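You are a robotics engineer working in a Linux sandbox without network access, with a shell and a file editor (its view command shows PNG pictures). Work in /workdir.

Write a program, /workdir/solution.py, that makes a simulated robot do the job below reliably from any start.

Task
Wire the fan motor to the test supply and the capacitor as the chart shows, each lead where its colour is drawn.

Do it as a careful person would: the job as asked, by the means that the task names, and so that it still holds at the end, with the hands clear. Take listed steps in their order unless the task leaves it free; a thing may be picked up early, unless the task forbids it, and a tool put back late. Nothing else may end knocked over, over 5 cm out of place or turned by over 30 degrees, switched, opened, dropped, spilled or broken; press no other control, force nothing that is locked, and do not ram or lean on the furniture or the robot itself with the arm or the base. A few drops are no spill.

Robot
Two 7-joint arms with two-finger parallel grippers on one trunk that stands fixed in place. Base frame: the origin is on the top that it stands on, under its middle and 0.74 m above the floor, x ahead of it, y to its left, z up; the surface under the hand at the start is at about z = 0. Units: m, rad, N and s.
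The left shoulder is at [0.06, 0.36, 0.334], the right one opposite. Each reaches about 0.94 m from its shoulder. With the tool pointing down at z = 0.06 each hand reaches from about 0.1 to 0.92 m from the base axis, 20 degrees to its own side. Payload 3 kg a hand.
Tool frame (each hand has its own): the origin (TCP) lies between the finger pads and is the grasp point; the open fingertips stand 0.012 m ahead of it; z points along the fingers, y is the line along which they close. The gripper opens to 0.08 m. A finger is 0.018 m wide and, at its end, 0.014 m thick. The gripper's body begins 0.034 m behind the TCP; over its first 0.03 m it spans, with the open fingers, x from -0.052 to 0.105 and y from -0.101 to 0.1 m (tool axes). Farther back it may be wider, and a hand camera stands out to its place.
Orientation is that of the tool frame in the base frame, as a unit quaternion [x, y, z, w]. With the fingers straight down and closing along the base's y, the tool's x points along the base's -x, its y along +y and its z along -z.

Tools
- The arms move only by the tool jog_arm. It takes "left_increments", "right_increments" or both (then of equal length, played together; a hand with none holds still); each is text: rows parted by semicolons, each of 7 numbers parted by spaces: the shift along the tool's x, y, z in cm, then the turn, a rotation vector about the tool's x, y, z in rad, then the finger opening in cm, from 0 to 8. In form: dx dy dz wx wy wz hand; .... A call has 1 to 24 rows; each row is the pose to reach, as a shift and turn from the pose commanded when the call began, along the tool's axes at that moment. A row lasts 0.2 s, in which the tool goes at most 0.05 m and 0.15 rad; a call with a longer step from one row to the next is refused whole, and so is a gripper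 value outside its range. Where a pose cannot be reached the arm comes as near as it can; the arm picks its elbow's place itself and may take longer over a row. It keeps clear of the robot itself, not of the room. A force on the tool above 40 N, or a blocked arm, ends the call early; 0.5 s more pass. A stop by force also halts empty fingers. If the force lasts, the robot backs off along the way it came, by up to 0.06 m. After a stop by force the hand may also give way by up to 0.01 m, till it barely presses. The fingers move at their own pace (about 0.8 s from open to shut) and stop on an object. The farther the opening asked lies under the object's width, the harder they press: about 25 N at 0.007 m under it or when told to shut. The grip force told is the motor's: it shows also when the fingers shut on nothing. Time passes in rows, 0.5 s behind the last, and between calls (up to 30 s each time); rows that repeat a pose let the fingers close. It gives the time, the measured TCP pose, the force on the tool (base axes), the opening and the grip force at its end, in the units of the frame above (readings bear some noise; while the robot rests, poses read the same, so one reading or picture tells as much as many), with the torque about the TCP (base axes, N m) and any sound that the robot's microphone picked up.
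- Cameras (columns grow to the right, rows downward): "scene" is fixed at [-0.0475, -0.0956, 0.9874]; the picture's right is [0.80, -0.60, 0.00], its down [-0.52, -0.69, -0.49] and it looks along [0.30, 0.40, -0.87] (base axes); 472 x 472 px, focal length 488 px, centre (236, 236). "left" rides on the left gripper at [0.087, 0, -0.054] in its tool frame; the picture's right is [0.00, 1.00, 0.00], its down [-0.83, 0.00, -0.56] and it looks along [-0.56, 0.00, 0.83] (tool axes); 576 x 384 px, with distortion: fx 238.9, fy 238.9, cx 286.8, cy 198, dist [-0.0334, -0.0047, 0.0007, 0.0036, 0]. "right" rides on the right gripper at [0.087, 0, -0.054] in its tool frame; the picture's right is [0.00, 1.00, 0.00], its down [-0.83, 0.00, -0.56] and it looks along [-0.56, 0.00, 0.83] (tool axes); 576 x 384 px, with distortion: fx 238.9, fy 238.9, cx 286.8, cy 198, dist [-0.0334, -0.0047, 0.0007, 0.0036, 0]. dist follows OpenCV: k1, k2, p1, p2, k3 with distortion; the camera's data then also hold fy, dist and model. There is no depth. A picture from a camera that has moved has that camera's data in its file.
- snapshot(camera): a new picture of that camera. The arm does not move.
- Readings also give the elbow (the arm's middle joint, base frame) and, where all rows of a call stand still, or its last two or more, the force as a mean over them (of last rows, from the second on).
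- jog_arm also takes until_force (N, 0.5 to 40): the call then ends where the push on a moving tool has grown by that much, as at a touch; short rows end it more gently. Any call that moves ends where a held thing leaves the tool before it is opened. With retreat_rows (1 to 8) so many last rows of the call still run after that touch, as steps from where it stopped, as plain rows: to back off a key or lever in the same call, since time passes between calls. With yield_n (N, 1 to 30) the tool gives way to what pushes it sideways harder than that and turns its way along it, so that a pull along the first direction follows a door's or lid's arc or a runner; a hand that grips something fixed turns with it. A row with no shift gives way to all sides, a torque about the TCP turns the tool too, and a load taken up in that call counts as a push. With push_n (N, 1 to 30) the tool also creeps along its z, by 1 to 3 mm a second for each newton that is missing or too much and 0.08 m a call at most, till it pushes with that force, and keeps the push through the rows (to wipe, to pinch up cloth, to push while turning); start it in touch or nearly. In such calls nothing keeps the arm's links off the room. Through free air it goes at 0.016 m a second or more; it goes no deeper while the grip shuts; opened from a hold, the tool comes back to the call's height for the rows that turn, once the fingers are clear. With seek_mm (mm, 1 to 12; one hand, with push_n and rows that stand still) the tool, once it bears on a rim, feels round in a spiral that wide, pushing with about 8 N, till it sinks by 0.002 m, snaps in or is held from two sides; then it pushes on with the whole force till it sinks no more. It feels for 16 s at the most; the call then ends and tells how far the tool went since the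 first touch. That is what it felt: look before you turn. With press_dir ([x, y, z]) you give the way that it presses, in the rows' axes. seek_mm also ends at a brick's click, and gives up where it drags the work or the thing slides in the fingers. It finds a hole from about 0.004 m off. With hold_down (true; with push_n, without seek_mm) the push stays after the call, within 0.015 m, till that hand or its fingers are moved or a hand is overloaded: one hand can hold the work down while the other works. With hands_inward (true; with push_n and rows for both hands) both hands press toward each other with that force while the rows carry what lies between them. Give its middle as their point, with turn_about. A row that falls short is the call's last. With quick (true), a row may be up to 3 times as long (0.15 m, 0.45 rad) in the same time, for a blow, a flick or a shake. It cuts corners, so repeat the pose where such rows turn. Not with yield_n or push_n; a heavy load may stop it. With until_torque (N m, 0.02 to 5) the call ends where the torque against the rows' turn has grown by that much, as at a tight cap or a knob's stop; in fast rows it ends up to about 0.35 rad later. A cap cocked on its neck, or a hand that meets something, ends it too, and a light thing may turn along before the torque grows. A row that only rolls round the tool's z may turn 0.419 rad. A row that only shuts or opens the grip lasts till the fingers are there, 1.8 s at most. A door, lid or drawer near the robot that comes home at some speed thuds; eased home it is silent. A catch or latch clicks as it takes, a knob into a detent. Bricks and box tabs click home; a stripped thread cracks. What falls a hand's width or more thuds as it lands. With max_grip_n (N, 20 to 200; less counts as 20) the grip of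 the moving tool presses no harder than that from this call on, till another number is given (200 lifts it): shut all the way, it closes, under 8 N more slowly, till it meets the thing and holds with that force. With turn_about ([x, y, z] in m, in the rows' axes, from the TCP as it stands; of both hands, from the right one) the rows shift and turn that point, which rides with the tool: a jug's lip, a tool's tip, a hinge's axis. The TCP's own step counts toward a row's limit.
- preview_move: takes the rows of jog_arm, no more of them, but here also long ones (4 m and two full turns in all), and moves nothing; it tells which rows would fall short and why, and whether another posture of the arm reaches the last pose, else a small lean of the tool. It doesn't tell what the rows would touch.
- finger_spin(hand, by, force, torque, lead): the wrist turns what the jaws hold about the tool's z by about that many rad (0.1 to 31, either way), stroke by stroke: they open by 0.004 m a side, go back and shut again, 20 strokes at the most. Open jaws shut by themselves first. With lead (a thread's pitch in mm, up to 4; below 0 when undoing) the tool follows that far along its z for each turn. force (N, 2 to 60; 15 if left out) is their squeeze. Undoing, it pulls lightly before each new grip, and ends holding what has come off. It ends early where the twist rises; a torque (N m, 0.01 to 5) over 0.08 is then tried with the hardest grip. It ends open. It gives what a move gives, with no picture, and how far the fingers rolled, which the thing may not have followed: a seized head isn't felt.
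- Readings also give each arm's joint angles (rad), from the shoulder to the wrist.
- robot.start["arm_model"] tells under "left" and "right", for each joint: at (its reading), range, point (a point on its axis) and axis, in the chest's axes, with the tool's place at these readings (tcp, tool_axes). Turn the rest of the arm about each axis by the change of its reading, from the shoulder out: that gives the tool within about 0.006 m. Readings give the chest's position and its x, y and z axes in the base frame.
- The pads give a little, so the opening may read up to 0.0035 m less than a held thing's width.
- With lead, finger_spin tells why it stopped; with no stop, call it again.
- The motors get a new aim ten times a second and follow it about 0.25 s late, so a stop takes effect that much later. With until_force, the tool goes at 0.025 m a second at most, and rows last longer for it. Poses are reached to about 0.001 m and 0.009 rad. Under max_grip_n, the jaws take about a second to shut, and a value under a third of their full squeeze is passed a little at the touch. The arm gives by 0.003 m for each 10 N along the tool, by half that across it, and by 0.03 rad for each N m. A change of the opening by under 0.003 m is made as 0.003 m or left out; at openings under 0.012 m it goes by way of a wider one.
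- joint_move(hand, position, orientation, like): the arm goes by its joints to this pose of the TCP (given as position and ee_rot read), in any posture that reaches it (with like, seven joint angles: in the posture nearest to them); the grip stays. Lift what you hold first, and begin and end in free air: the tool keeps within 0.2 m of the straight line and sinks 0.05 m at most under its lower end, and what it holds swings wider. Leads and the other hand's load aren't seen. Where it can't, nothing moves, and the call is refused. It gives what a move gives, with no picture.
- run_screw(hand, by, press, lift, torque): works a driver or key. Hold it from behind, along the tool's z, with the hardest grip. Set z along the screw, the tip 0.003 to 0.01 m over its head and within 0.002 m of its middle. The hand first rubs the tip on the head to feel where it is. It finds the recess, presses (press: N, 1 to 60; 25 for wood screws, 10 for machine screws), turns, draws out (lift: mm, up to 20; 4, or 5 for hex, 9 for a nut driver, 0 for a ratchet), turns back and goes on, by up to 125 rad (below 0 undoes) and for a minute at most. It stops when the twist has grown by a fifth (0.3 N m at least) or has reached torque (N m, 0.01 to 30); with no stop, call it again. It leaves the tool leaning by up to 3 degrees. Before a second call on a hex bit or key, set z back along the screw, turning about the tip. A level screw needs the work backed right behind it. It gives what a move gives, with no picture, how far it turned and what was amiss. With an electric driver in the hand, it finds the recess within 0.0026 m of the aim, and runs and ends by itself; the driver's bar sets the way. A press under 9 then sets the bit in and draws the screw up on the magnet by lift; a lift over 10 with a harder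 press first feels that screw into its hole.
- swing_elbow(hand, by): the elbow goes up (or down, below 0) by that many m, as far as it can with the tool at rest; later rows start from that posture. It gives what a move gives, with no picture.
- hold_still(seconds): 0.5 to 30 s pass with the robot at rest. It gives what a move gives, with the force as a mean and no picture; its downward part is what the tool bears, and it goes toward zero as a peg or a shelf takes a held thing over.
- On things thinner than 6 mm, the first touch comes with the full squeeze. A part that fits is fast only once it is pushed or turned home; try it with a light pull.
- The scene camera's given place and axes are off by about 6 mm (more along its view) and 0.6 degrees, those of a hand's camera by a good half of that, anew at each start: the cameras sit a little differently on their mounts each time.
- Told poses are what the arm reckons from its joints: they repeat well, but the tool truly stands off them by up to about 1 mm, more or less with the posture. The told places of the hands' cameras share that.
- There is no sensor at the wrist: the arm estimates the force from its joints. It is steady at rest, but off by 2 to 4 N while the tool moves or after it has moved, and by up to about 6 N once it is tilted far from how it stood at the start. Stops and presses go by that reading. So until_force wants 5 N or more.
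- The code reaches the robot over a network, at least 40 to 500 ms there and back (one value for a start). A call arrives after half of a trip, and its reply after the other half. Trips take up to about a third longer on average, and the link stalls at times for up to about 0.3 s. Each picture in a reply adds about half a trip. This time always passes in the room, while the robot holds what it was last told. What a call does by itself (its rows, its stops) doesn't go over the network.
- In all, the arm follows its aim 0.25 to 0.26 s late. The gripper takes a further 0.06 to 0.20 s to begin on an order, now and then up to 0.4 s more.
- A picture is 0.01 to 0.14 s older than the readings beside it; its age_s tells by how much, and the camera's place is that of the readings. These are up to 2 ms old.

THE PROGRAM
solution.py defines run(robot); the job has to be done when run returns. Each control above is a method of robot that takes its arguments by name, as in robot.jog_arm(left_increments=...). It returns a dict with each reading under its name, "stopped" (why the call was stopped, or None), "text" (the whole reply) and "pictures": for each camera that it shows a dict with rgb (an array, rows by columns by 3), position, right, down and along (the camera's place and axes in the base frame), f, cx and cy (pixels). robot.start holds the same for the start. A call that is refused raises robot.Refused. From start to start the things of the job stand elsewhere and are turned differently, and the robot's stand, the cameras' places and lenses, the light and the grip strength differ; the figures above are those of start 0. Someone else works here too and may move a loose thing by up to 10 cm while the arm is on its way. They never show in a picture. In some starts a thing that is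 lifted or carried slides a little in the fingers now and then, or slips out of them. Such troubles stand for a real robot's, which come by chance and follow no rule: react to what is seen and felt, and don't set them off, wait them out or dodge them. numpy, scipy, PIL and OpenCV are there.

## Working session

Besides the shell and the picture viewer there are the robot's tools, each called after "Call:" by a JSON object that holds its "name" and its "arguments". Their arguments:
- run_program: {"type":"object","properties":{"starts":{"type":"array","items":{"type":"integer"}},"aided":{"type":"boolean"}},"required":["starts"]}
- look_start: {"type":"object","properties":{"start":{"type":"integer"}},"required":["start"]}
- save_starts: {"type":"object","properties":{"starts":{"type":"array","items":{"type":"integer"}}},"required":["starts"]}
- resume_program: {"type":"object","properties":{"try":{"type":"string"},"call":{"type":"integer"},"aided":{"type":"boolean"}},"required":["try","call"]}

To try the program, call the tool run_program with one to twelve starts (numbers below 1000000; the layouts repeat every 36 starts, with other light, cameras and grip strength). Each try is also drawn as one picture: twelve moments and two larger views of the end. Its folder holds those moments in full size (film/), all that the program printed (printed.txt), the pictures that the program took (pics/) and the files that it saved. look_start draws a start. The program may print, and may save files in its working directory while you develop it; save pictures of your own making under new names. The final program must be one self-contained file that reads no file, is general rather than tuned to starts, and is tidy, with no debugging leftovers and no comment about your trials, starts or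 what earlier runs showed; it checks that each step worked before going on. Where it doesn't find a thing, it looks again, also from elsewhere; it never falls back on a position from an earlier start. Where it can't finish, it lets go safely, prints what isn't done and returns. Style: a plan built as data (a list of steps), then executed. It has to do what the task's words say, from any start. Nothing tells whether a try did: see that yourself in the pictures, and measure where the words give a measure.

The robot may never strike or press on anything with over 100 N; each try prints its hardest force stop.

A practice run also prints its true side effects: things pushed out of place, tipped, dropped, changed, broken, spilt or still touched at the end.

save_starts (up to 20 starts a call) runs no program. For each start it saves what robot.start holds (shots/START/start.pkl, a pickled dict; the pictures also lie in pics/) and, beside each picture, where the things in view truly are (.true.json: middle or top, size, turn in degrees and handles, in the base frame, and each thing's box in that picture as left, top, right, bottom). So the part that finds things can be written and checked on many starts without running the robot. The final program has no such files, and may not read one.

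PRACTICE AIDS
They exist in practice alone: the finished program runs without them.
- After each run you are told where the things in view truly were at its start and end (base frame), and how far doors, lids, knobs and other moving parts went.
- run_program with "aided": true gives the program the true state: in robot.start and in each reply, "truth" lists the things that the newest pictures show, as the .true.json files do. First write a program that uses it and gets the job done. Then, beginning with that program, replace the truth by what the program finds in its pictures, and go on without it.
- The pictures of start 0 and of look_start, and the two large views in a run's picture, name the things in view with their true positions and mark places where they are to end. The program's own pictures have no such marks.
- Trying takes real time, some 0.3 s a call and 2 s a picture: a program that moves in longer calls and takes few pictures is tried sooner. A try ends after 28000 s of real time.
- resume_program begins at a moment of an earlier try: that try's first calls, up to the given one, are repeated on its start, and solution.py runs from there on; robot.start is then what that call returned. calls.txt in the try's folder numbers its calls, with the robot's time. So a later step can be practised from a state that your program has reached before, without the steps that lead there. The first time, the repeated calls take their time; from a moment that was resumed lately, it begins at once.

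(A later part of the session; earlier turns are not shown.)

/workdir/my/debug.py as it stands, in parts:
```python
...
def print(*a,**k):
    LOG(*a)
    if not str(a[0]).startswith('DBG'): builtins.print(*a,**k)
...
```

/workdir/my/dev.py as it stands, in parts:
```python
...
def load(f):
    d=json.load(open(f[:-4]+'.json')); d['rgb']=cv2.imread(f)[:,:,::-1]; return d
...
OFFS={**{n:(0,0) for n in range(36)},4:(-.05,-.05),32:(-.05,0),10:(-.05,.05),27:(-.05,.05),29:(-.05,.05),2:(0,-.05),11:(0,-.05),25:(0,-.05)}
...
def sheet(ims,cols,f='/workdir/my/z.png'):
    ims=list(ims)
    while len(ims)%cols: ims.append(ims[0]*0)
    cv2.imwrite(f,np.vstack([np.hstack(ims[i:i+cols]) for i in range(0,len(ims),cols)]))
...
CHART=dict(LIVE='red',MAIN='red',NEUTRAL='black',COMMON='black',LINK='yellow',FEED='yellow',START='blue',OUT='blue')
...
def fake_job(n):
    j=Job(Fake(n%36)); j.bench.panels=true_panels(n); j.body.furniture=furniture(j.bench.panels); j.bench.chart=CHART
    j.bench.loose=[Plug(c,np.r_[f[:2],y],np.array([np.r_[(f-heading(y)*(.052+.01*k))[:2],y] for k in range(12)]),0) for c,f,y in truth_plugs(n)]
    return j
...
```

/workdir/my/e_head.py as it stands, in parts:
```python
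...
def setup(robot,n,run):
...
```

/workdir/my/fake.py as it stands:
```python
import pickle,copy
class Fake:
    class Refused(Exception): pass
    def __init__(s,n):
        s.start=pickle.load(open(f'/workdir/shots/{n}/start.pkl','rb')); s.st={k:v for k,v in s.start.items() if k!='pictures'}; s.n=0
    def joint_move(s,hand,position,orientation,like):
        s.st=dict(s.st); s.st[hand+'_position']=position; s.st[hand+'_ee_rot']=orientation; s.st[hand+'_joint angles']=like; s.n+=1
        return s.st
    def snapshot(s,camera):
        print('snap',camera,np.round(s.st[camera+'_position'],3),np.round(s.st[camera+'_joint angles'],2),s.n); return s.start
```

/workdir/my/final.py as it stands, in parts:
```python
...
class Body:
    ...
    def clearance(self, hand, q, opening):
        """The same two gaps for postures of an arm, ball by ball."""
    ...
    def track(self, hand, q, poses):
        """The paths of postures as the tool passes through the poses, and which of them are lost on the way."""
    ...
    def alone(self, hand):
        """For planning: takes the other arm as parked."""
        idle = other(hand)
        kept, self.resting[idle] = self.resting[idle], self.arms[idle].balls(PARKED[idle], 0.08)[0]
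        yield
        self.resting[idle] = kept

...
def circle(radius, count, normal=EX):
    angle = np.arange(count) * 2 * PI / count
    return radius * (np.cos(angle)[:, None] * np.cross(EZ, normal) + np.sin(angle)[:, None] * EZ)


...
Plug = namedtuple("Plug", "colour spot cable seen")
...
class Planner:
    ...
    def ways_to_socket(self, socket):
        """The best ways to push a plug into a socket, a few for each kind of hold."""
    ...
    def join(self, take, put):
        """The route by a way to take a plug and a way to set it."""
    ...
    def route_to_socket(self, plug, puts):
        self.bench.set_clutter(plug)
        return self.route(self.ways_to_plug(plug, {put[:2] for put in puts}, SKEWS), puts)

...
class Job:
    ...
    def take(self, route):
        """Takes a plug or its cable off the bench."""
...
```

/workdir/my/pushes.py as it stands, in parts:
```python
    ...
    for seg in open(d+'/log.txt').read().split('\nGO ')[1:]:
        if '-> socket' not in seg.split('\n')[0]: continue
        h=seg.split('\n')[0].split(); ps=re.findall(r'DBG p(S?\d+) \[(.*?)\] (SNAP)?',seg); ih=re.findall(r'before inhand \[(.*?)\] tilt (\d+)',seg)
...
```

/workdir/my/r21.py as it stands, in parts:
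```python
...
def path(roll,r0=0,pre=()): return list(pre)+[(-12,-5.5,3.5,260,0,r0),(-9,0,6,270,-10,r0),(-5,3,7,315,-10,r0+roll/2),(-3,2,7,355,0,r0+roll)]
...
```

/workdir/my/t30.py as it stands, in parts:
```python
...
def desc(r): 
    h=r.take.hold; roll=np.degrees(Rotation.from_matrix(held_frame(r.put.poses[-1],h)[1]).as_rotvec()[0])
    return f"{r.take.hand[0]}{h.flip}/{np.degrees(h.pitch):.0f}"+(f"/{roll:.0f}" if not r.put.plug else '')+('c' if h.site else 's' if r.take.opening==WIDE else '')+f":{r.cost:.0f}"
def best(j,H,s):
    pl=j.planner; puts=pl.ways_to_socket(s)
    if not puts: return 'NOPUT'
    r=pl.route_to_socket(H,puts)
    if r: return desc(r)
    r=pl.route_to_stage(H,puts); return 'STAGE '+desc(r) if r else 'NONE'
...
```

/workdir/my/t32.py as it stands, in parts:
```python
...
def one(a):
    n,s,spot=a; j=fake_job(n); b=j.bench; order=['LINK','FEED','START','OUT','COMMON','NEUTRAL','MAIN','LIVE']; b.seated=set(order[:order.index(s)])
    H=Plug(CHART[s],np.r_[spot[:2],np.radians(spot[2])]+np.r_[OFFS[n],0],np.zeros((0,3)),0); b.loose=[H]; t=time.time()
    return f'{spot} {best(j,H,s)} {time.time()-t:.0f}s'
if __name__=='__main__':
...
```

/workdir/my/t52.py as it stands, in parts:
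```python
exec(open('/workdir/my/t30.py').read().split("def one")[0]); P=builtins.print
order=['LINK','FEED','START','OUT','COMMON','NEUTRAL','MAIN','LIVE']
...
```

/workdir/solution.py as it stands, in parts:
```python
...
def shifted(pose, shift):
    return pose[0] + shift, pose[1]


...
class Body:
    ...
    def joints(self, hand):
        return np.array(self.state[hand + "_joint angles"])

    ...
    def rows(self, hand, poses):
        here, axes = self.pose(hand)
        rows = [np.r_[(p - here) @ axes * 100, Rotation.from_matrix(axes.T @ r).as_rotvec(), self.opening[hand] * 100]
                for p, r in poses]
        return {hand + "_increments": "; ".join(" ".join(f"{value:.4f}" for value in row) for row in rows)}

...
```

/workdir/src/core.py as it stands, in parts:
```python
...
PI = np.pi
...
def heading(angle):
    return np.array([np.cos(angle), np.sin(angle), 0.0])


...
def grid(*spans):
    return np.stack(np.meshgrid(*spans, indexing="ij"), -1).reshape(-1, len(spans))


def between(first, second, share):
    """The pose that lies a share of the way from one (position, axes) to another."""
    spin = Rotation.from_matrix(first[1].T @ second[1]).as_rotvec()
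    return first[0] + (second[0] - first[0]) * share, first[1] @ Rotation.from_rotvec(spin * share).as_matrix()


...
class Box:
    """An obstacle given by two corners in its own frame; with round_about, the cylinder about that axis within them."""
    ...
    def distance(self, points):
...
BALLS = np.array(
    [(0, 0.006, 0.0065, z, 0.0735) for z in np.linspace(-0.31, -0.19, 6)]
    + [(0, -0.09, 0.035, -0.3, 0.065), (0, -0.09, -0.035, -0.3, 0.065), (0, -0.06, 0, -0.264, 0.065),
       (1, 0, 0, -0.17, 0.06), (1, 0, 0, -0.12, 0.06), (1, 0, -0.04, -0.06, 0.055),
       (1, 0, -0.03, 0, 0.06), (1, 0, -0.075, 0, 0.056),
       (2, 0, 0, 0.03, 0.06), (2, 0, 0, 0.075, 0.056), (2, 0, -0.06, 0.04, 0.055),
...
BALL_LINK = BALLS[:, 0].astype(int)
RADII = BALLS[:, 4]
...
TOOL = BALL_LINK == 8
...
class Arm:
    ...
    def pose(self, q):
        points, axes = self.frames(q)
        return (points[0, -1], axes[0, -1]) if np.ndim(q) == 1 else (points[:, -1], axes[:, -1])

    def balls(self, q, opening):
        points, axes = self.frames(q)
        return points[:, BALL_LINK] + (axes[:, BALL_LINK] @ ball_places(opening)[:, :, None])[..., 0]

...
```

```bash
cd /workdir && cat my/t30.py my/why.py; grep -h "^GO" runs/04[34]_*/log.txt | grep socket | sed 's/GO //; s/ -> socket//; s/ t .*//' | awk '{print}' | grep -E "^(yellow|blue)\(0\.(0|1)[0-9]+,-?0\.(0|1)[0-9]+,-(7|8|9|10|11|12)" | sort | tr '\n' ';'
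```

```text
exec(open('/workdir/my/dev.py').read())
from multiprocessing import Pool
import builtins
def print(*a): pass
def desc(r): 
    h=r.take.hold; roll=np.degrees(Rotation.from_matrix(held_frame(r.put.poses[-1],h)[1]).as_rotvec()[0])
    return f"{r.take.hand[0]}{h.flip}/{np.degrees(h.pitch):.0f}"+(f"/{roll:.0f}" if not r.put.plug else '')+('c' if h.site else 's' if r.take.opening==WIDE else '')+f":{r.cost:.0f}"
def best(j,H,s):
    pl=j.planner; puts=pl.ways_to_socket(s)
    if not puts: return 'NOPUT'
    r=pl.route_to_socket(H,puts)
    if r: return desc(r)
    r=pl.route_to_stage(H,puts); return 'STAGE '+desc(r) if r else 'NONE'
def one(n):
    j=fake_job(n); b=j.bench; pl=j.planner; out=[]; t=time.time(); hd=lambda s:sorted(b.plugs(CHART[s]),key=b.leads_the_way,reverse=True)
    for pair in (('LINK','START'),('COMMON','MAIN')):
        P=hd(pair[1])
        if P and min(p.spot[0] for p in P)<b.panels[1,0]-.02:
            r=next(filter(None,(pl.route_aside(x,PANEL_OF[b.partner(pair[1])]) for x in P)),None); out.append('aside '+(desc(r) if r else 'NONE'))
            if r: H=r.put.plug; b.loose=[p for p in b.loose if p.colour!=H.colour]+[H,H._replace(spot=H.spot-.25*heading(H.spot[2]))]; b.moved[H.colour]=H.spot,True
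        for s in pair:
            P=hd(s)
            if len(P)==2: out.append(f"{s[:3]} {best(j,P[0],s)}")
            b.loose=[p for p in b.loose if p.colour!=CHART[s]]; b.seated|={s,b.partner(s)}
    return f'{n} '+' | '.join(out)+f' {time.time()-t:.0f}s'
if __name__=='__main__':
    with Pool(2) as p:
        for o in p.imap(one,[int(a) for a in sys.argv[1:]] or range(36)): builtins.print(o,flush=True)
_crowd=Body.crowding; LAST={}
def _c(self,hand,paths,free,leeway):
    o=_crowd(self,hand,paths,free,leeway); LAST['m']=o[0]; return o
Body.crowding=_c
def why():
    m=LAST['m']; i,k=np.unravel_index(m.argmax(),m.shape); nb=len(BALLS)
    what=f'own L{BALL_LINK[k]}b{k}' if k<nb else f'room L{BALL_LINK[k-nb]}b{k-nb}' if k<2*nb else f'leeway{k-2*nb}' if k<2*nb+4 else f'joint{(k-2*nb-4)%7+1}'
    return f'{what} {m[i,k]:.1f}@{i}/{len(m)}'
blue(0.128,0.119,-95) r1/0  cost 5.5;blue(0.129,0.122,-95) r1/0  cost 5.4;blue(0.131,0.115,-93) r1/6  cost 5.7;blue(0.131,0.120,-93) r1/0  cost 5.8;blue(0.134,0.053,-92) r1/12  cost 4.5;blue(0.134,0.099,-93) r1/6  cost 4.9;blue(0.134,0.101,-93) r1/6  cost 4.9;blue(0.134,0.120,-92) r1/0  cost 5.4;blue(0.136,0.100,-94) r1/6  cost 4.9;blue(0.136,0.115,-91) r1/6  cost 5.6;blue(0.138,0.101,-94) r1/6  cost 4.9;blue(0.138,0.117,-90) r1/6  cost 5.7;blue(0.140,0.099,-94) r1/6  cost 4.8;blue(0.141,0.109,-92) r1/6  cost 5.1;blue(0.141,0.117,-92) r1/6  cost 5.5;blue(0.141,0.118,-91) r1/6  cost 5.5;blue(0.142,0.114,-90) r1/6  cost 5.3;blue(0.142,0.119,-97) r1/6  cost 5.3;blue(0.145,0.098,-90) r1/6  cost 4.8;blue(0.145,0.099,-93) r1/6  cost 4.9;blue(0.151,0.107,-94) r1/6  cost 4.8;blue(0.160,0.058,-87) l0/10  cost 4.2;blue(0.198,0.143,-83) r1/6 skew cost 7.5;yellow(0.109,0.122,-103) r1/0  cost 9.4;yellow(0.121,0.118,-99) r1/0  cost 6.4;yellow(0.122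,0.140,-101) r1/20 skew cost 10.3;yellow(0.123,0.136,-97) r1/20 skew cost 10.0;yellow(0.124,0.139,-99) r1/20 skew cost 10.1;yellow(0.126,0.137,-97) r1/20 skew cost 9.7;yellow(0.128,0.135,-93) r1/20 skew cost 9.9;yellow(0.132,0.131,-94) r1/20 skew cost 9.2;yellow(0.134,0.142,-99) r1/20 skew cost 9.6;yellow(0.137,0.144,-100) r1/20 skew cost 9.7;yellow(0.138,0.136,-94) r1/20 skew cost 9.2;yellow(0.138,0.146,-99) r1/20 skew cost 18.0;yellow(0.138,0.147,-99) r1/20 skew cost 14.0;yellow(0.141,0.146,-99) r1/20 skew cost 9.7;yellow(0.141,0.147,-97) r1/20 skew cost 13.7;yellow(0.142,0.144,-98) r1/20 skew cost 9.4;yellow(0.144,0.137,-97) r1/20 skew cost 8.6;yellow(0.144,0.145,-96) r1/20 skew cost 9.3;yellow(0.144,0.149,-97) r1/20 skew cost 9.9;yellow(0.146,0.132,-93) r1/20 skew cost 8.6;yellow(0.146,0.143,-98) r1/20 skew cost 9.0;yellow(0.147,0.135,-95) r1/20 skew cost 8.5;yellow(0.148,0.141,-98) r1/20 skew cost 8.6;yellow(0.150,0.137,-87) r1/20 skew cost 9.0;yellow(0.150,0.155,-111) r1/20 skew cost 9.6;yellow(0.152,0.148,-72) l0/5 skew cost 10.9;yellow(0.152,0.149,-75) l0/5 skew cost 19.1;yellow(0.154,0.144,-96) r1/20 skew cost 8.7;yellow(0.165,0.135,-87) r0/18 skew cost 10.2;yellow(0.175,0.145,-70) l0/5 skew cost 17.3;yellow(0.178,0.139,-97) r1/20 skew cost 9.1;
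```

```bash
cd /workdir && cat > my/t53.py <<'EOF'
exec(open('/workdir/my/t30.py').read().split("def one")[0]); P=builtins.print
order=['LINK','FEED','START','OUT','COMMON','NEUTRAL','MAIN','LIVE']
def one(a):
    n,s,spot=a; j=fake_job(n); b=j.bench; b.seated=set(order[:order.index(s)]); t=time.time()
    H=Plug(CHART[s],np.array(spot)*[1,1,PI/180]+[*OFFS[n],0],np.zeros((0,3)),0); H=H._replace(cable=np.array([H.spot-heading(H.spot[2])*(.052+.01*k) for k in range(8)])); b.loose=[H]
    return f'{spot} {best(j,H,s)} {time.time()-t:.0f}s'.replace(', ',',').replace('0.','.')
if __name__=='__main__':
    for a in sys.argv[1:]:
        n,s=a.split(':'); ys={'FEED':(.12,.14,.155),'OUT':(.06,.1,.125)}[s]
        with Pool(2) as p: P(a,' | '.join(p.imap(one,[(int(n),s,(x,y,w)) for x,w in ((.11,-103),(.125,-98),(.145,-98),(.15,-111),(.155,-73),(.18,-90)) for y in ys])))
EOF
time OMP_NUM_THREADS=1 python my/t53.py 3:FEED 2:FEED
```

```text
3:FEED (.11,.12,-103) r1/20/40s:9 7s | (.11,.14,-103) r1/20/40s:11 4s | (.11,.155,-103) STAGE r1/0:18 10s | (.125,.12,-98) r1/20/40s:9 6s | (.125,.14,-98) r1/20/40s:10 4s | (.125,.155,-98) STAGE l0/-40s:4 11s | (.145,.12,-98) r1/20/40s:8 7s | (.145,.14,-98) r1/20/40s:9 4s | (.145,.155,-98) r1/20/40s:10 4s | (.15,.12,-111) r1/20/40:7 5s | (.15,.14,-111) r1/20/40:8 2s | (.15,.155,-111) r1/20/40s:9 3s | (.155,.12,-73) l0/10/20:7 5s | (.155,.14,-73) l0/5/20s:11 6s | (.155,.155,-73) STAGE r1/0:5 14s | (.18,.12,-90) r1/20/40s:8 4s | (.18,.14,-90) r1/20/40s:9 4s | (.18,.155,-90) STAGE l0/-40:5 14s
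2:FEED (.11,.12,-103) r0/18/30:7 4s | (.11,.14,-103) r0/25/30s:8 5s | (.11,.155,-103) r0/25/30s:8 5s | (.125,.12,-98) r0/18/30:7 4s | (.125,.14,-98) r0/25/30s:8 6s | (.125,.155,-98) r1/0/-20:7 4s | (.145,.12,-98) r0/18/30:6 4s | (.145,.14,-98) r1/0/-20:7 5s | (.145,.155,-98) r1/0/-20:7 6s | (.15,.12,-111) r0/25/30:6 6s | (.15,.14,-111) r1/20/40:6 5s | (.15,.155,-111) r1/0/-20:7 4s | (.155,.12,-73) l0/10/10:6 3s | (.155,.14,-73) l0/10/10:6 3s | (.155,.155,-73) l0/10/10:7 4s | (.18,.12,-90) r1/0/-20:7 4s | (.18,.14,-90) r1/0/-20s:9 3s | (.18,.155,-90) r1/0/-20s:9 3s
real	1m40.860s
user	3m4.345s
sys	0m3.746s
```

```bash
cd /workdir && grep -h -B3 "DBG down" runs/04[34]_*/log.txt | grep -E "GO|down|aim" | cut -c1-260; cat > my/t54.py <<'EOF'
exec(open('/workdir/my/t30.py').read().split("def one")[0]); P=builtins.print
j=fake_job(3); b=j.bench; B=j.body; b.seated={'LINK'}
for spot in [(0.138,0.146,-99),(0.141,0.146,-99),(.144,.149,-97),(.137,.144,-100),(0.122,0.140,-101),(0.134,0.142,-99),(0.150,0.155,-111),(0.144,0.145,-96)]:
    H=Plug('yellow',np.array(spot)*[1,1,PI/180],np.zeros((0,3)),0); b.loose=[H]; r=j.planner.route_to_socket(H,j.planner.ways_to_socket('FEED')); h=r.take.hand
    with B.alone(h):
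        q=B.track(h,r.path[:1],[between(*r.take.poses,s) for s in (0,.33,.66,1)])[0][0]; own,room=B.clearance(h,q,r.take.opening)
    P(spot,desc(r),[(round(o.min()*1e3,1),BALLS[o.argmin()].tolist()) for o in own[[1,3]]],(own[:,~TOOL].min(1)*1e3).round(0),q[-1].round(2))
EOF
OMP_NUM_THREADS=1 python my/t54.py | sed 's/np.float64//g'
```

```text
GO yellow(0.137,0.144,-100) r1/20 skew -> socket cost 9.7 t 286 snap 13
DBG aim [3.6 3.2 2.6] 1.0
DBG down [ 14.2  -0.2 -33.5] [-1.0, 0.7, 0.1] None
GO yellow(0.138,0.147,-99) r1/20 skew -> socket cost 14.0 t 324 snap 15
DBG aim [2.8 0.8 1.7] 1.01
DBG down [ 14.6   0.4 -37.6] [-1.4, 2.7, -0.8] None
GO yellow(0.138,0.146,-99) r1/20 skew -> socket cost 18.0 t 367 snap 17
DBG aim [2.6 1.2 1.7] 0.99
DBG down [ 13.6   0.5 -34.3] [-2.6, 2.0, -0.5] None
GO yellow(0.141,0.146,-99) r1/20 skew -> socket cost 9.7 t 214 snap 10
DBG aim [1.1 2.1 3. ] 0.98
DBG down [ 13.2  -1.2 -32.5] [0.0, 0.9, 0.7] None
GO yellow(0.141,0.147,-97) r1/20 skew -> socket cost 13.7 t 257 snap 12
DBG aim [0.6 1.1 1.3] 0.99
DBG down [ 12.8  -0.1 -34.4] [1.5, -1.0, 1.2] None
GO yellow(0.144,0.149,-97) r1/20 skew -> socket cost 9.9 t 290 snap 13
DBG aim [ 2.  -0.4  2.2] 1.0
DBG down [ 13.3   0.9 -35.8] [-0.3, -0.3, -1.0] None
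DBG aim [0.2 1.5 0.9] 0.95
DBG down [ -7.3  -0.2 -29.2] [-0.4, -0.7, -0.2] stopped in row 2 (right hand): the force on the tool passed its limit at 40 N (the readings are from after the stop); the commanded pose is now the measured one
GO yellow(0.152,0.148,-72) l0/5 skew -> socket cost 10.9 t 345 snap 14
DBG aim [ 0.4  2.4 -0.4] 1.05
DBG down [ -3.6  -0.3 -30.7] [-0.2, 0.3, 0.3] None
DBG aim [0.3 1.6 2.6] 1.05
DBG down [ -7.8   0.5 -47.6] [0.0, 1.4, -0.1] None
(0.138, 0.146, -99) r1/20/40s:9 [((6.8), [8.0, -0.011, 0.086, -0.102, 0.009]), ((7.2), [8.0, -0.011, 0.086, -0.102, 0.009])] [30. 33. 39. 47.] [ 0.33  1.18  1.09  1.95 -0.98  1.14  1.08]
(0.141, 0.146, -99) r1/20/40s:9 [((7.9), [8.0, -0.011, 0.086, -0.102, 0.009]), ((8.4), [8.0, -0.011, 0.086, -0.102, 0.009])] [32. 36. 42. 50.] [ 0.32  1.2   1.1   1.95 -0.99  1.15  1.08]
(0.144, 0.149, -97) r1/20/40s:9 [((6.0), [8.0, -0.011, 0.086, -0.102, 0.009]), ((6.4), [8.0, -0.011, 0.086, -0.102, 0.009])] [31. 34. 40. 48.] [ 0.66  0.83  0.7   1.98 -0.48  0.89  0.76]
(0.137, 0.144, -100) r1/20/40s:9 [((8.5), [8.0, -0.011, 0.086, -0.102, 0.009]), ((8.9), [8.0, -0.011, 0.086, -0.102, 0.009])] [31. 35. 41. 49.] [ 0.5   0.94  0.87  2.   -0.68  0.94  0.93]
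(0.122, 0.14, -101) r1/20/40s:10 [((7.7), [8.0, -0.011, 0.086, -0.102, 0.009]), ((8.1), [8.0, -0.011, 0.086, -0.102, 0.009])] [21. 25. 31. 40.] [ 0.41  1.04  0.98  2.01 -0.83  1.    1.06]
(0.134, 0.142, -99) r1/20/40s:9 [((9.2), [8.0, -0.011, 0.086, -0.102, 0.009]), ((9.6), [8.0, -0.011, 0.086, -0.102, 0.009])] [21. 26. 33. 42.] [ 0.99  0.67  0.38  2.04 -0.1   0.79  0.55]
(0.15, 0.155, -111) r1/20/40s:9 [((7.8), [8.0, 0.0, 0.075, -0.082, 0.026]), ((7.4), [8.0, 0.0, 0.075, -0.082, 0.026])] [55. 60. 62. 61.] [ 0.39  1.05  0.96  1.96 -0.79  0.97  1.14]
(0.144, 0.145, -96) r1/20/40s:9 [((9.6), [8.0, -0.011, 0.086, -0.102, 0.009]), ((10.0), [8.0, -0.011, 0.086, -0.102, 0.009])] [30. 34. 40. 48.] [ 0.66  0.82  0.7   2.   -0.49  0.88  0.75]
```

```bash
cd /workdir && cat > my/t55.py <<'EOF'
exec(open('/workdir/my/dev.py').read())
S=pickle.load(open('/workdir/my/guard4.pkl','rb')); b=fake_job(7).body
F=Box((-.0935,-.0935,-1),(.0935,.0935,.155),(.0661,.3535,0),round_about=2)
# carve: tool-frame grid points that are inside the foot in some boundary sample are free
G=grid(np.arange(-.07,.0701,.003),np.arange(-.13,.13,.003),np.arange(-.2,-.02,.003)); ims=[]
for ks in ((0,1),(2,3)):
    cnt=np.zeros(len(G))
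    for p,R,k,_ in S:
        if k in ks: cnt+=F.distance(p+G@R.T)<-.0015
    V=cnt.reshape(47,87,60)
    for ix in (23,18,28):
        im=cv2.applyColorMap((np.sqrt(V[ix].T/V[ix].max().clip(1,12)).clip(0,1)*255).astype(np.uint8),cv2.COLORMAP_JET); im=cv2.resize(im,None,fx=5,fy=5,interpolation=0)
        q=np.zeros((1,7)); P_,A=b.arms['right' if ks[0]==0 else 'left'].pose(q[0]); L=(b.arms['right' if ks[0]==0 else 'left'].balls(q,.02)[0]-P_)@A
        for c,r in zip(L[BALL_LINK>=7],RADII[BALL_LINK>=7]):
            dx=c[0]-(-.07+.003*ix)
            if abs(dx)<r: cv2.circle(im,(int((c[1]+.1315)/.003*5),int((c[2]+.2015)/.003*5)),int(np.sqrt(r*r-dx*dx)/.003*5),(255,255,255),1)
        ims.append(im)
sheet(ims,3)
EOF
OMP_NUM_THREADS=2 python my/t55.py
```

```text
Traceback (most recent call last):
  File "/workdir/my/t55.py", line 10, in <module>
    V=cnt.reshape(47,87,60)
ValueError: cannot reshape array of size 249429 into shape (47,87,60)
```

View /workdir/my/z.png

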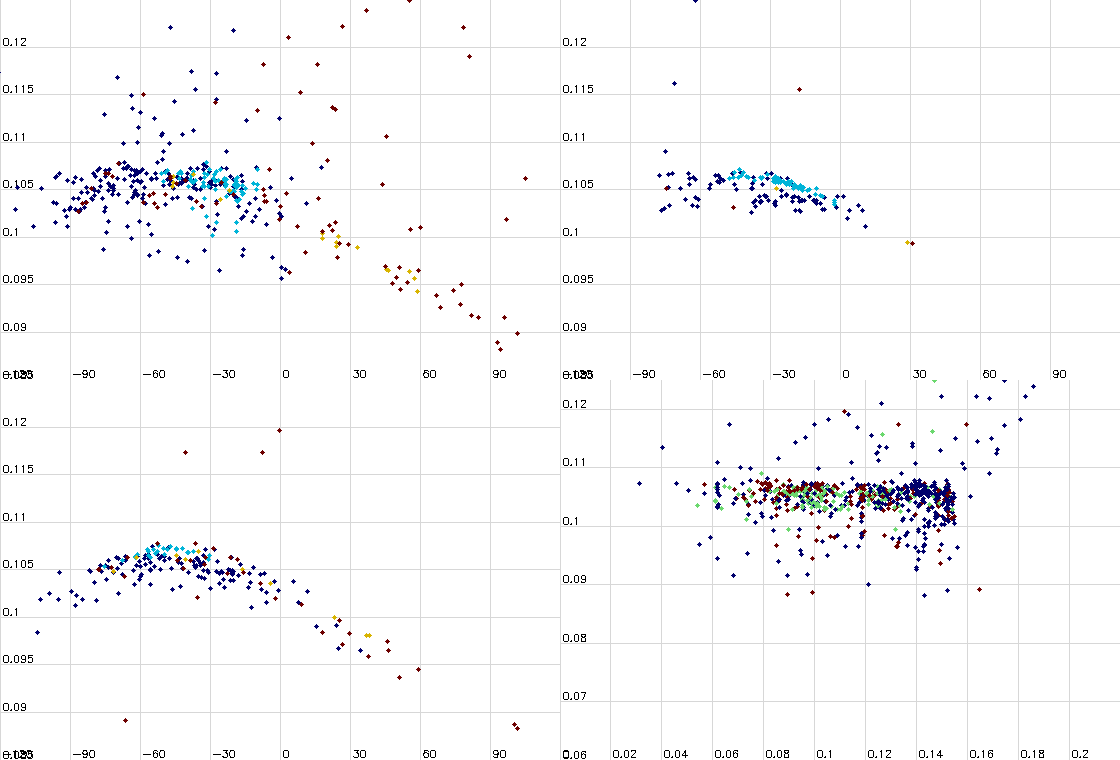

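```bash
cd /workdir && sed -i 's/reshape(47,87,60)/reshape(47,87,-1)/' my/t55.py && OMP_NUM_THREADS=2 python my/t55.py && echo ok
```

```text
ok
```

View /workdir/my/z.png

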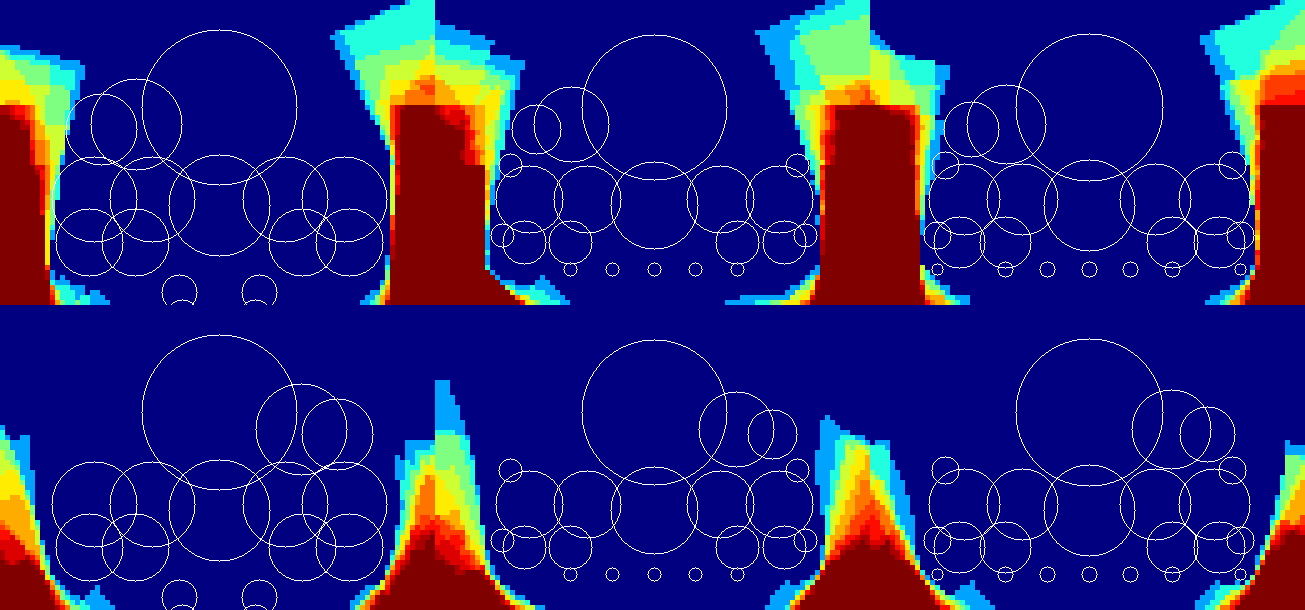

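```bash
cd /workdir && grep -l "DBG down \[ 1[34]" runs/04[34]_*/log.txt; ls runs/044_start26; sed -n 1,3p runs/044_start26/calls.txt | cut -c1-300; grep -n -B8 -A2 "DBG down" runs/044_start26/log.txt | head -30 | cut -c1-220; awk '$0 ~ /t=? ?(29[0-9]|30[0-9])/' runs/044_start26/calls.txt | head -5 | cut -c1-300
```

```text
runs/043_start1/log.txt
runs/043_start21/log.txt
runs/044_start26/log.txt
cal.json
calls.txt
film
film.png
log.txt
pics
printed.txt
snap06.pkl
snap07.pkl
snap08.pkl
snap09.pkl
snap10.pkl
snap11.pkl
snap12.pkl
snap13.pkl
snap14.pkl
snap15.pkl
snap16.pkl
snap17.pkl
snap18.pkl
snap19.pkl
snap20.pkl
snap21.pkl
snap22.pkl
snap23.pkl
snap24.pkl
snap25.pkl
snap26.pkl
snap27.pkl
snap28.pkl
snap29.pkl
snap30.pkl
snap31.pkl
snap32.pkl
snap33.pkl
snap34.pkl
snap35.pkl
snap36.pkl
snap37.pkl
snap38.pkl
snap39.pkl
snap40.pkl
snap41.pkl
snap42.pkl
snap43.pkl
solution.py
1 1.4 s jog_arm
2 3.2 s jog_arm
3 6.2 s joint_move
45-DBG p12 [-4.1  0.3  0.3] [ 0 -1  4] sunk7.6 
46-DBG p28 [0.7 0.5 0.5] SNAP 
47-DBG note 13 yel(0.144,0.149,-97)14 blu(0.367,0.156,82)8
48-DBG   route yellow [0.144 0.149 4.596] left 0 5 0.024 None cost 1.2 2.6 107.4 18
49-DBG   route yellow [0.144 0.149 4.596] right 1 20 0.016 None cost 5.3 2.5 2.0 21
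50-GO yellow(0.144,0.149,-97) r1/20 skew -> socket cost 9.9 t 290 snap 13
51-DBG note 14 yel(0.146,0.149,-94)13 blu(0.367,0.156,82)8
52-DBG aim [ 2.  -0.4  2.2] 1.0
53:DBG down [ 13.3   0.9 -35.8] [-0.3, -0.3, -1.0] None
54-the fingers did not get down to the yellow lead
55-DBG note 15 yel(0.144,0.149,-97)28
```

```bash
cd /workdir && awk '$2>288 && $2<335' runs/044_start26/calls.txt | tr '\n' ';'; cat my/e_head.py; python - <<'EOF'
import pickle
s=pickle.load(open('/workdir/runs/044_start26/snap14.pkl','rb'))
print({k:v for k,v in s['state'].items() if 'joint' in k or 'position' in k})
EOF
```

```text
95 289.8 s joint_move;96 290.3 s snapshot;97 295.9 s joint_move;98 298.9 s joint_move;99 301.9 s joint_move;100 305.4 s joint_move;101 307.5 s joint_move;102 309.9 s jog_arm;103 310.4 s snapshot;104 312.8 s jog_arm;105 314.7 s jog_arm;106 318.9 s joint_move;107 321.7 s joint_move;108 325.2 s joint_move;109 328.4 s joint_move;110 331.5 s joint_move;111 331.9 s snapshot;for f in ('src/core','src/motion','src/vision','src/leads','src/panels','src/bench','src/plan','src/task','my/debug'): exec(compile(open(f'/workdir/{f}.py').read(),f,'exec'))
def setup(robot,n,run):
    import json
    st=pickle.load(open(f'/workdir/shots/{n}/start.pkl','rb'))
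    for k in ('arm_model','pictures'):
        if not robot.start.get(k): robot.start[k]=st[k]
    job=Job(robot); b,be=job.body,job.bench
    cal=json.load(open(f'/workdir/runs/{run}/cal.json'))
    be.panels=np.array(cal['panels']); be.mounts={h:np.array(m) for h,m in cal['mounts'].items()}; b.furniture=furniture(be.panels)
    be.chart=dict(LIVE='red',MAIN='red',NEUTRAL='black',COMMON='black',LINK='yellow',FEED='yellow',START='blue',OUT='blue')
    b.opening={h:b.width(h) for h in HANDS}
    return job,b,be
def leads(robot,hand,tag=''):
    for t in robot.snapshot(camera=hand)['truth']:
        if 'lead' in t['name'] and t['name'][0] in 'yb' and 'black' not in t['name'] and t['top_z']>.02: print(tag,t['name'][:3],t['centre'],'minx',min(t['corners']),'top',t['top_z'])
{'left_position': [0.3066, 0.7851, 0.4595], 'left_joint angles': [-0.021, -0.286, -0.988, 1.897, 0.016, 1.503, -0.012], 'right_position': [0.1486, 0.1674, 0.0767], 'right_joint angles': [0.613, 0.707, 0.78, 2.004, -0.4, 0.979, 0.724], "right joints allow a turn about the tool's z of": [0.0, -2.269], 'chest position': [0.0, 0.0001, 0.3337]}
```

```bash
cd /workdir && cat my/e_head.py > solution.py && cat >> solution.py <<'EOF'
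def run(robot):
    job,b,be=setup(robot,26,'044_start26'); h='right'; p=b.pose(h); print(p[0],b.joints(h))
    for dx,dy in ((0,0),(.002,0),(0,-.003),(0,-.006),(0,-.01),(.01,0)):
        poses=[shifted(p,np.array([dx,dy,-.003*k])) for k in range(1,22)]
        q=b.track(h,b.joints(h)[None],poses)[0][0]; own=b.clearance(h,q,.034)[0]
        print(dx,dy,robot.preview_move(**b.rows(h,poses))['text'][-260:],(own.min(1)[::4]*1e3).round(1),BALLS[own[10].argmin()],b.arms[h].balls(q[10],.034)[0,own[10].argmin()].round(3))
EOF
```

```text
(no output)
```

Call:
{"name": "resume_program", "arguments": {"try": "044_start26", "call": 102, "aided": true}}

```text
start 26: the program ran to its end; ended at 312 s after 6 calls; force stops 0; side effects: none; picture: runs/048_start26/film.png
truly, at the start (base frame, m): black plug middle [0.208, 0.687, 0.007], turned -146.0 degrees; red patch lead middle [0.363, 0.914, 0.003]; red plug middle [0.319, 0.809, 0.007], turned 170.0 degrees; red plug middle [0.37, 0.8, 0.007], turned 170.0 degrees; yellow patch lead middle [0.216, 0.124, 0.003]; yellow plug middle [0.145, 0.213, 0.007], turned 25.0 degrees; yellow plug middle [0.192, 0.235, 0.007], turned 25.0 degrees; blue patch lead middle [0.375, 0.032, 0.003]; blue plug middle [0.365, 0.145, 0.007], turned -9.0 degrees; blue plug middle [0.417, 0.139, 0.007], turned -8.0 degrees
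truly, at the end (base frame, m): black plug middle [0.208, 0.687, 0.007], turned -146.0 degrees; red patch lead middle [0.363, 0.914, 0.003]; red plug middle [0.319, 0.809, 0.007], turned 170.0 degrees; red plug middle [0.37, 0.8, 0.007], turned 170.0 degrees; yellow patch lead middle [0.191, 0.336, 0.02]; yellow plug middle [0.145, 0.16, 0.007], turned 174.0 degrees; yellow plug middle [0.248, 0.47, 0.042], turned -89.0 degrees; blue patch lead middle [0.375, 0.032, 0.003]; blue plug middle [0.365, 0.145, 0.007], turned -9.0 degrees; blue plug middle [0.417, 0.139, 0.007], turned -8.0 degrees
[0.148  0.1678 0.0771] [ 0.618  0.703  0.777  2.002 -0.396  0.979  0.721]
0 0 ow 8, 9, 10, 11, 12, 13, 14, 15, 16, 17, 18, 19, 20, 21 (row 8: the arm would meet the robot's body; short by 0.005 m and 0.0 rad; no clear posture reaches the last pose from here; it does with the tool turned by [-0.035, 0.244, -0.07] rad about the base axes) [3.7 2.7 2.3 2.7 2.3 2.7] [ 8.    -0.011  0.086 -0.102  0.009] [0.108 0.257 0.136]
0.002 0 : row 9, 10, 11, 12, 13, 14, 15, 16, 17, 18, 19, 20, 21 (row 9: the arm would meet the robot's body; short by 0.006 m and 0.0 rad; no clear posture reaches the last pose from here; it does with the tool turned by [-0.035, 0.244, -0.07] rad about the base axes) [4.4 3.6 3.1 3.6 3.1 3.6] [ 8.    -0.011  0.086 -0.102  0.009] [0.11  0.257 0.136]
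0 -0.003 every row is in reach [6.6 5.5 5.  5.5 5.  5.5] [ 8.    -0.011  0.086 -0.102  0.009] [0.108 0.254 0.136]
0 -0.006 every row is in reach [9.4 8.3 7.8 8.3 7.8 8.3] [ 8.    -0.011  0.086 -0.102  0.009] [0.108 0.251 0.136]
0 -0.01 every row is in reach [13.2 12.  11.5 12.  11.5 12. ] [ 8.    -0.011  0.086 -0.102  0.009] [0.108 0.247 0.136]
0.01 0 every row is in reach [7.3 7.1 6.6 7.1 6.6 7.1] [ 8.    -0.011  0.086 -0.102  0.009] [0.118 0.257 0.136]
```

```bash
cd /workdir && cp bak/sol_044.py solution.py; cat my/rod.py; echo ------; cat my/r21.py; echo ------; cat my/r19.py; echo -----; cat my/ends.py; ls my/*.c my/*.so 2>/dev/null
```

```text
# my own offline model of one lead (not used by the solution)
import mujoco, numpy as np
from scipy.spatial.transform import Rotation as R
def rest(N,L):
    D=(L-.1075)/2
    a=np.linspace(0,1,50); leg=np.c_[-D*a,-.008*(3*a*a-2*a**3)]; t=np.linspace(0,np.pi,50)
    P=np.vstack([leg,np.c_[-D-.034*np.sin(t),.026-.034*np.cos(t)],(leg*[1,-1]+[0,.052])[::-1]])
    s=np.r_[0,np.cumsum(np.linalg.norm(np.diff(P,axis=0),axis=1))]; u=np.linspace(0,s[-1],N+1)
    return np.c_[np.interp(u,s,P[:,0]),np.interp(u,s,P[:,1])]
class Rod:
    """plug A at spot; mate on side (+1: to the left of A's pin). plug frame origin = body front."""
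    def __init__(s,spot,side,L=.34,EI=1.5e-4,tw=2.,N=16,w=.022,mp=.008,yld=9.,off=(0,0),extra='',end=1,fl=0,hand='<geom type="capsule" size=".008" fromto="0 0 0 0 0 .06"/>'):
        P=rest(N,L)*[1,side]; d=np.diff(P,axis=0); l=np.linalg.norm(d,axis=1); ang=np.unwrap(np.arctan2(d[:,1],d[:,0])); s.N=N; s.yld=yld; k=EI/l.mean()
        plug=f'<geom type="box" size=".014 .0065 .0065" pos="-.014 0 0" mass="{mp}"/><geom type="capsule" size=".002" fromto="0 0 0 .016 0 0" mass=".001"/><geom type="capsule" size=".003" fromto="-.028 0 0 -.036 0 0" mass=".0002"/>'
        def J(f=1): return ''.join(f'<joint axis="{a}" frictionloss="{fl*k}" stiffness="{kk*f}" damping="{kk*.05}" armature="2e-6"/>' for a,kk in(('0 0 1',k),('0 1 0',k),('1 0 0',k*tw)))
        x='';prev=0;pos=-.041
        for i in range(N):
            x+=f'<body name="c{i}" pos="{pos} 0 0" euler="0 0 {ang[i]-prev}">{J(end if i==0 else 1)}<geom type="capsule" size=".002" fromto="0 0 0 {l[i]} 0 0" mass="{w*l[i]}"/>'; prev=ang[i]; pos=l[i]
        x+=f'<body name="B" pos="{pos} 0 0" euler="0 0 {-prev}">{J(end)}<body name="B2" pos=".041 0 0">{plug}</body></body>'+'</body>'*N
        ox,oy=off
        box=lambda x0,x1,y0,y1,h:f'<geom type="box" pos="{(x0+x1)/2+ox} {(y0+y1)/2+oy} {h/2}" size="{(x1-x0)/2} {(y1-y0)/2} {h/2}" contype="2" conaffinity="0"/>'
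        xml=f'''<mujoco><compiler angle="radian"/><option timestep=".002" integrator="implicitfast"/><default><geom friction=".6" conaffinity="1" solref=".005 1"/></default><worldbody>
<geom type="plane" size="2 2 1"/><geom type="cylinder" size=".1 .1" pos=".06 .36 .1"/>{extra}
<body name="mA" mocap="true"/><body name="mB" mocap="true"/><body name="mF" mocap="true" pos="1 1 1">{hand}</body>
<body name="A" pos="{spot[0]} {spot[1]} .0066" euler="0 0 {spot[2]}"><freejoint/>{plug}{x}</body></worldbody>
<equality><weld body1="mA" body2="A" relpose="0 0 0 1 0 0 0" active="false" solref=".006 1"/><weld body1="mB" body2="B2" relpose="0 0 0 1 0 0 0" active="false" solref=".006 1"/></equality></mujoco>'''
        s.m=mujoco.MjModel.from_xml_string(xml); s.d=mujoco.MjData(s.m); mujoco.mj_forward(s.m,s.d); s.ids=[s.m.body(f'c{i}').id for i in range(N)]+[s.m.body('B').id]
        s.body=[s.m.body('A').id,s.m.body('B2').id]; s.step(.3)
    def step(s,t):
        for _ in range(int(t/.02)):
            mujoco.mj_step(s.m,s.d,10)
            if s.yld<9:
                e=(s.d.qpos[7:]-s.m.qpos_spring[7:]).reshape(-1,3); n=np.linalg.norm(e[:,:2],axis=1,keepdims=True)+1e-9
                s.m.qpos_spring[7:]+=(np.c_[e[:,:2]*np.maximum(n-s.yld,0)/n,0*n]).ravel()
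    def pose(s,i): return s.d.xpos[s.body[i]].copy(),s.d.xmat[s.body[i]].reshape(3,3).copy()
    def put(s,i,p,a): s.d.mocap_pos[i]=p; s.d.mocap_quat[i]=R.from_matrix(a).as_quat()[[3,0,1,2]]
    def move(s,i,*poses,v=.12):
        cur=s.pose(i); s.put(i,*cur); s.d.eq_active[i]=1
        for p,a in poses:
            p=np.array(p,float); a=a if np.ndim(a)==2 else R.from_euler('ZYX',a,degrees=True).as_matrix()
            rv=R.from_matrix(cur[1].T@a).as_rotvec(); n=int(max(np.linalg.norm(p-cur[0])/v,np.linalg.norm(rv)/1.2)/.02)+1
            for t in np.arange(1,n+1)/n: s.put(i,cur[0]+(p-cur[0])*t,cur[1]@R.from_rotvec(rv*t).as_matrix()); s.step(.02)
            cur=(p,a)
    def pts(s): return s.d.xpos[s.ids].copy()
    def minr(s):
        P=s.pts(); P=np.vstack([P,(P[1:]+P[:-1])/2]); return np.hypot(P[:,0]-.06,P[:,1]-.36).min()
def plot(curves,f='/workdir/my/z.png',cols=4,y0=.1,y1=.55):
    import cv2; ims=[]; k=700
    for name,Ps in curves:
        W=int((y1-y0)*k); im=np.full((310,W,3),255,np.uint8)
        T=lambda P:np.c_[(y1-P[:,1])*k,(.33-P[:,0])*k]; S=lambda P:np.c_[(y1-P[:,1])*k,305-P[:,2]*k]
        cv2.circle(im,(int((y1-.36)*k),int(.27*k)),int(.1*k),(200,200,200),1); im[205:]=245
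        for j,P in enumerate(Ps):
            for F in (T,S): cv2.polylines(im,[F(np.array(P)).astype(np.int32)],False,[(0,0,0),(0,0,255),(255,0,0),(0,160,0)][j%4],1,cv2.LINE_AA)
        cv2.putText(im,name,(3,12),0,.4,(0,0,0),1); im[:,-1]=im[-1]=0; ims.append(im)
    while len(ims)%cols: ims.append(ims[0]*0+255)
    cv2.imwrite(f,np.vstack([np.hstack(ims[i:i+cols]) for i in range(0,len(ims),cols)]))
------
exec(open('/workdir/my/r19.py').read().split("def one(kk)")[0])
def path(roll,r0=0,pre=()): return list(pre)+[(-12,-5.5,3.5,260,0,r0),(-9,0,6,270,-10,r0),(-5,3,7,315,-10,r0+roll/2),(-3,2,7,355,0,r0+roll)]
V={'base':path(30),'spin-90':path(30,-90),'spin+90':path(30,90),
 'stretch':path(30,0,[(-7,-12,3,270)]),'stretch2':path(30,0,[(-3,-12.5,3,280)]),
 'stretch330':path(30,0,[(-3,-10,3,330)]),
 'y225':parse('-9,-7,3/225 -6,-2,4/225 -5,1,5/260 -4,2,6/310,0,30'),
 'y200':parse('-10,-4,3/200 -7,2,4/200 -5,4,5/260 -4,3,6/310,0,30'),
 'over':parse('-10,-6,4/260 -4,-1,11/270 0,3,11/270 0,4,11/315,0,10 -3,2,10/355,0,30'),
 'far':parse('-10,-6,4/260 -5,0,5/270 -3,7,5/270 -3,7,6/315,0,10 -3,2,7/355,0,30'),
 'far2':parse('-6,-6,4/300 -3,-2,6/350 -3,3,6/360,0,20 -1,9,5/360,0,30 -3,6,6/360,0,30'),
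 'gap':parse('-6,-6,4/300 -3,-2,6/350 -3,3,6/360,0,20 -2,9,5/360,0,30 4,10,4/360,0,30 -2,9,4/360,0,30 -3,6,6/360,0,30'),
 'gap270':parse('-10,-6,4/260 -5,0,5/270 -2,7,5/270 3,9,4/270 3,9,4/330,0,10 -2,9,4/360,0,30 -3,6,6/360,0,30'),
}
KK=({},dict(yld=.25),dict(yld=.35),dict(yld=9),dict(tw=.7),dict(tw=1.2,yld=.3),dict(tw=1.2,yld=.3,w=.012,mp=.005),dict(EI=2.5e-4,yld=.3))
def one(a):
    kk,y1,r1,y2=a; r0=first(kk,y1,r1); R=[feed(r0,v,y2) for v in V.values()]
    p,A=r0.pose(1); R0=turn(2,yawof(A)).T@A
    return [(r.minr(),r.pts()) for r in R],r0.pts(),(*p[:2].round(3),round(np.degrees(yawof(A))),round(np.degrees(np.arctan2(R0[2,1],R0[1,1]))))
if __name__=='__main__':
    for y1,r1,y2 in ((.47,-20,.245),):
        with Pool(2) as p: out=p.map(one,[(k,y1,r1,y2) for k in KK])
        print('first',y1,r1,[tuple(map(float,o[2])) for o in out])
        for i,k in enumerate(V): print('  %-14s'%k,' '.join('%.0f/%-3.0f'%(o[0][i][0]*1e3,o[0][i][1][:,2].max()*1e3) for o in out))
    RD.plot([(str(kk),[o[1],o[0][0][1],o[0][1][1],o[0][-2][1]]) for kk,o in zip(KK,out)],cols=4)
------
exec(open('/workdir/my/r17.py').read().split("VIAS=")[0])
import copy
F=lambda x,y,z,yaw,pitch=0,roll=0:((x,y,z),turn(2,np.radians(yaw))@turn(1,-np.radians(pitch))@turn(0,np.radians(roll)))
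def first(kk,y1=.47,roll=-20):
    r=RD.Rod((.2,.1,np.radians(100)),1,extra=scene(()),**dict(K,**kk)); p,A=r.pose(0)
    st=((-0.045,-0.52,.43,90),(-0.045,-0.45,0.33,90),(-0.04,-0.35,0.19,75),(-0.025,-0.27,0.1,15),(-0.025,-0.19,0.08,0))
    r.move(0,(p+[0,0,.03],A),*[F(.26+x,.49+y,z,w) for x,y,z,w in st],F(.235,y1,.075,0,0,roll),F(.235,y1,.042,0,0,roll),F(.26,y1,.042,0,0,roll),v=.04); r.step(1)
    return r
def feed(r0,path,y2=.245):
    r=copy.copy(r0); r.m=copy.copy(r0.m); r.d=copy.copy(r0.d)
    p,A=r.pose(1); R0=turn(2,yawof(A)).T@A; spin=turn(0,np.round(np.arctan2(R0[2,1],R0[1,1])/(PI/2))*PI/2)
    roll=path[-1][5] if len(path[-1])>5 else 0
    P=[F(.26+s[0]/100,.225+s[1]/100,s[2]/100,*s[3:]) for s in path]+[F(.235,y2,.075,0,0,roll),F(.235,y2,.042,0,0,roll),F(.26,y2,.042,0,0,roll)]
    r.move(1,*[(p,a@spin) for p,a in P],v=.04); r.step(1); return r
def parse(s): return [tuple(float(v) for v in w.replace('/',',').split(',')) for w in s.split()]
FEEDS={k:parse(v) for k,v in {
 'F r0/25':'-13,-8,3/231,-0,-0 -12,-8,4/245,-4,-4 -13,-7,5/252,-8,-7 -10,-5,7/259,-13,-7 -6,-1,10/274,-20,-1 -4,2,9/284,-22,0 -3,2,9/291,-27,2 -3,-0,9/309,-31,10 -4,-2,7/342,-18,22 -4,0,7/358,-5,30',
 'F r1/0':'-12,-8,3/268,0,0 -12,-5,4/267,0,-0 -10,-2,6/272,-1,0 -7,0,7/280,-2,-1 -5,1,7/292,-1,-2 -4,1,7/304,1,-3 -4,1,8/317,2,-7 -3,2,10/335,4,-11 -3,3,9/354,-1,-20',
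 'S r1/20':'-13,-8,3/232,-0,-0 -13,-9,4/247,-3,-4 -13,-7,5/257,-7,-11 -11,-4,7/268,-13,-11 -7,-0,8/284,-17,-5 -5,0,6/292,-17,-3 -4,1,6/303,-20,1 -4,2,6/317,-23,9 -4,2,6/334,-18,22 -4,2,7/349,-8,32 -3,2,7/360,-0,40',
 'S l0/5':'-8,-8,3/308,0,0 -10,-10,4/290,-2,5 -10,-9,4/272,-5,7 -11,-7,4/260,-8,7 -9,-5,5/262,-12,9 -8,-3,7/267,-15,11 -5,-1,9/281,-14,13 -3,-1,10/292,-10,13 -0,-1,11/318,-2,11 -3,-2,10/340,0,9 -4,-0,8/352,0,10',
 'ideal':'-12,-5.5,3.5/260 -9,0,6/270 -5,3,7/315,0,20',
 'y240':'-10,-7,3/240 -7,-2,4/240 -5,1,5/260 -4,2,6/310,0,20',
 'y225':'-9,-7,3/225 -6,-2,4/225 -5,1,5/260 -4,2,6/310,0,20',
 'low':'-9,-7,2/260 -6,-2,2/260 -4,2,3/270 -4,2,5/310,0,20',
 'none':'-8,-6,4/300 -5,-2,6/340,0,20'}.items()}
KK=({},dict(yld=.25),dict(yld=9),dict(yld=.35,w=.022,mp=.008),dict(EI=.8e-4),dict(tw=.7))
def one(kk):
    r0=first(kk); p,A=r0.pose(1); R=[feed(r0,v) for v in FEEDS.values()]
    return (p[:2].round(3),round(np.degrees(yawof(A)))),[(r.minr(),r.pts()) for r in R],r0.pts()
if __name__=='__main__':
    with Pool(2) as p: out=p.map(one,KK)
    print([o[0] for o in out])
    for i,k in enumerate(FEEDS): print(k,' '.join('%.0f/%.0f/%.0f'%(o[1][i][0]*1e3,o[1][i][1][:,2].max()*1e3,o[1][i][1][8,0]*1e3) for o in out))
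    RD.plot([(str(kk),[o[2],o[1][0][1],o[1][2][1],o[1][5][1]]) for kk,o in zip(KK,out)],cols=3)
-----
import cv2,glob,sys,numpy as np
ims=[]
for d in sum((sorted(glob.glob('/workdir/runs/'+a)) for a in sys.argv[1:]),[]):
    im=cv2.imread(d+'/film.png')[760:940,190:400]; im=cv2.resize(im,None,fx=1.9,fy=1.9,interpolation=cv2.INTER_CUBIC); cv2.putText(im,d.split('/')[-1],(4,330),0,.6,(0,255,0),2); ims.append(im)
while len(ims)%4: ims.append(0*ims[0])
cv2.imwrite('/workdir/my/z.png',np.vstack([np.hstack(ims[i:i+4]) for i in range(0,len(ims),4)]))
```

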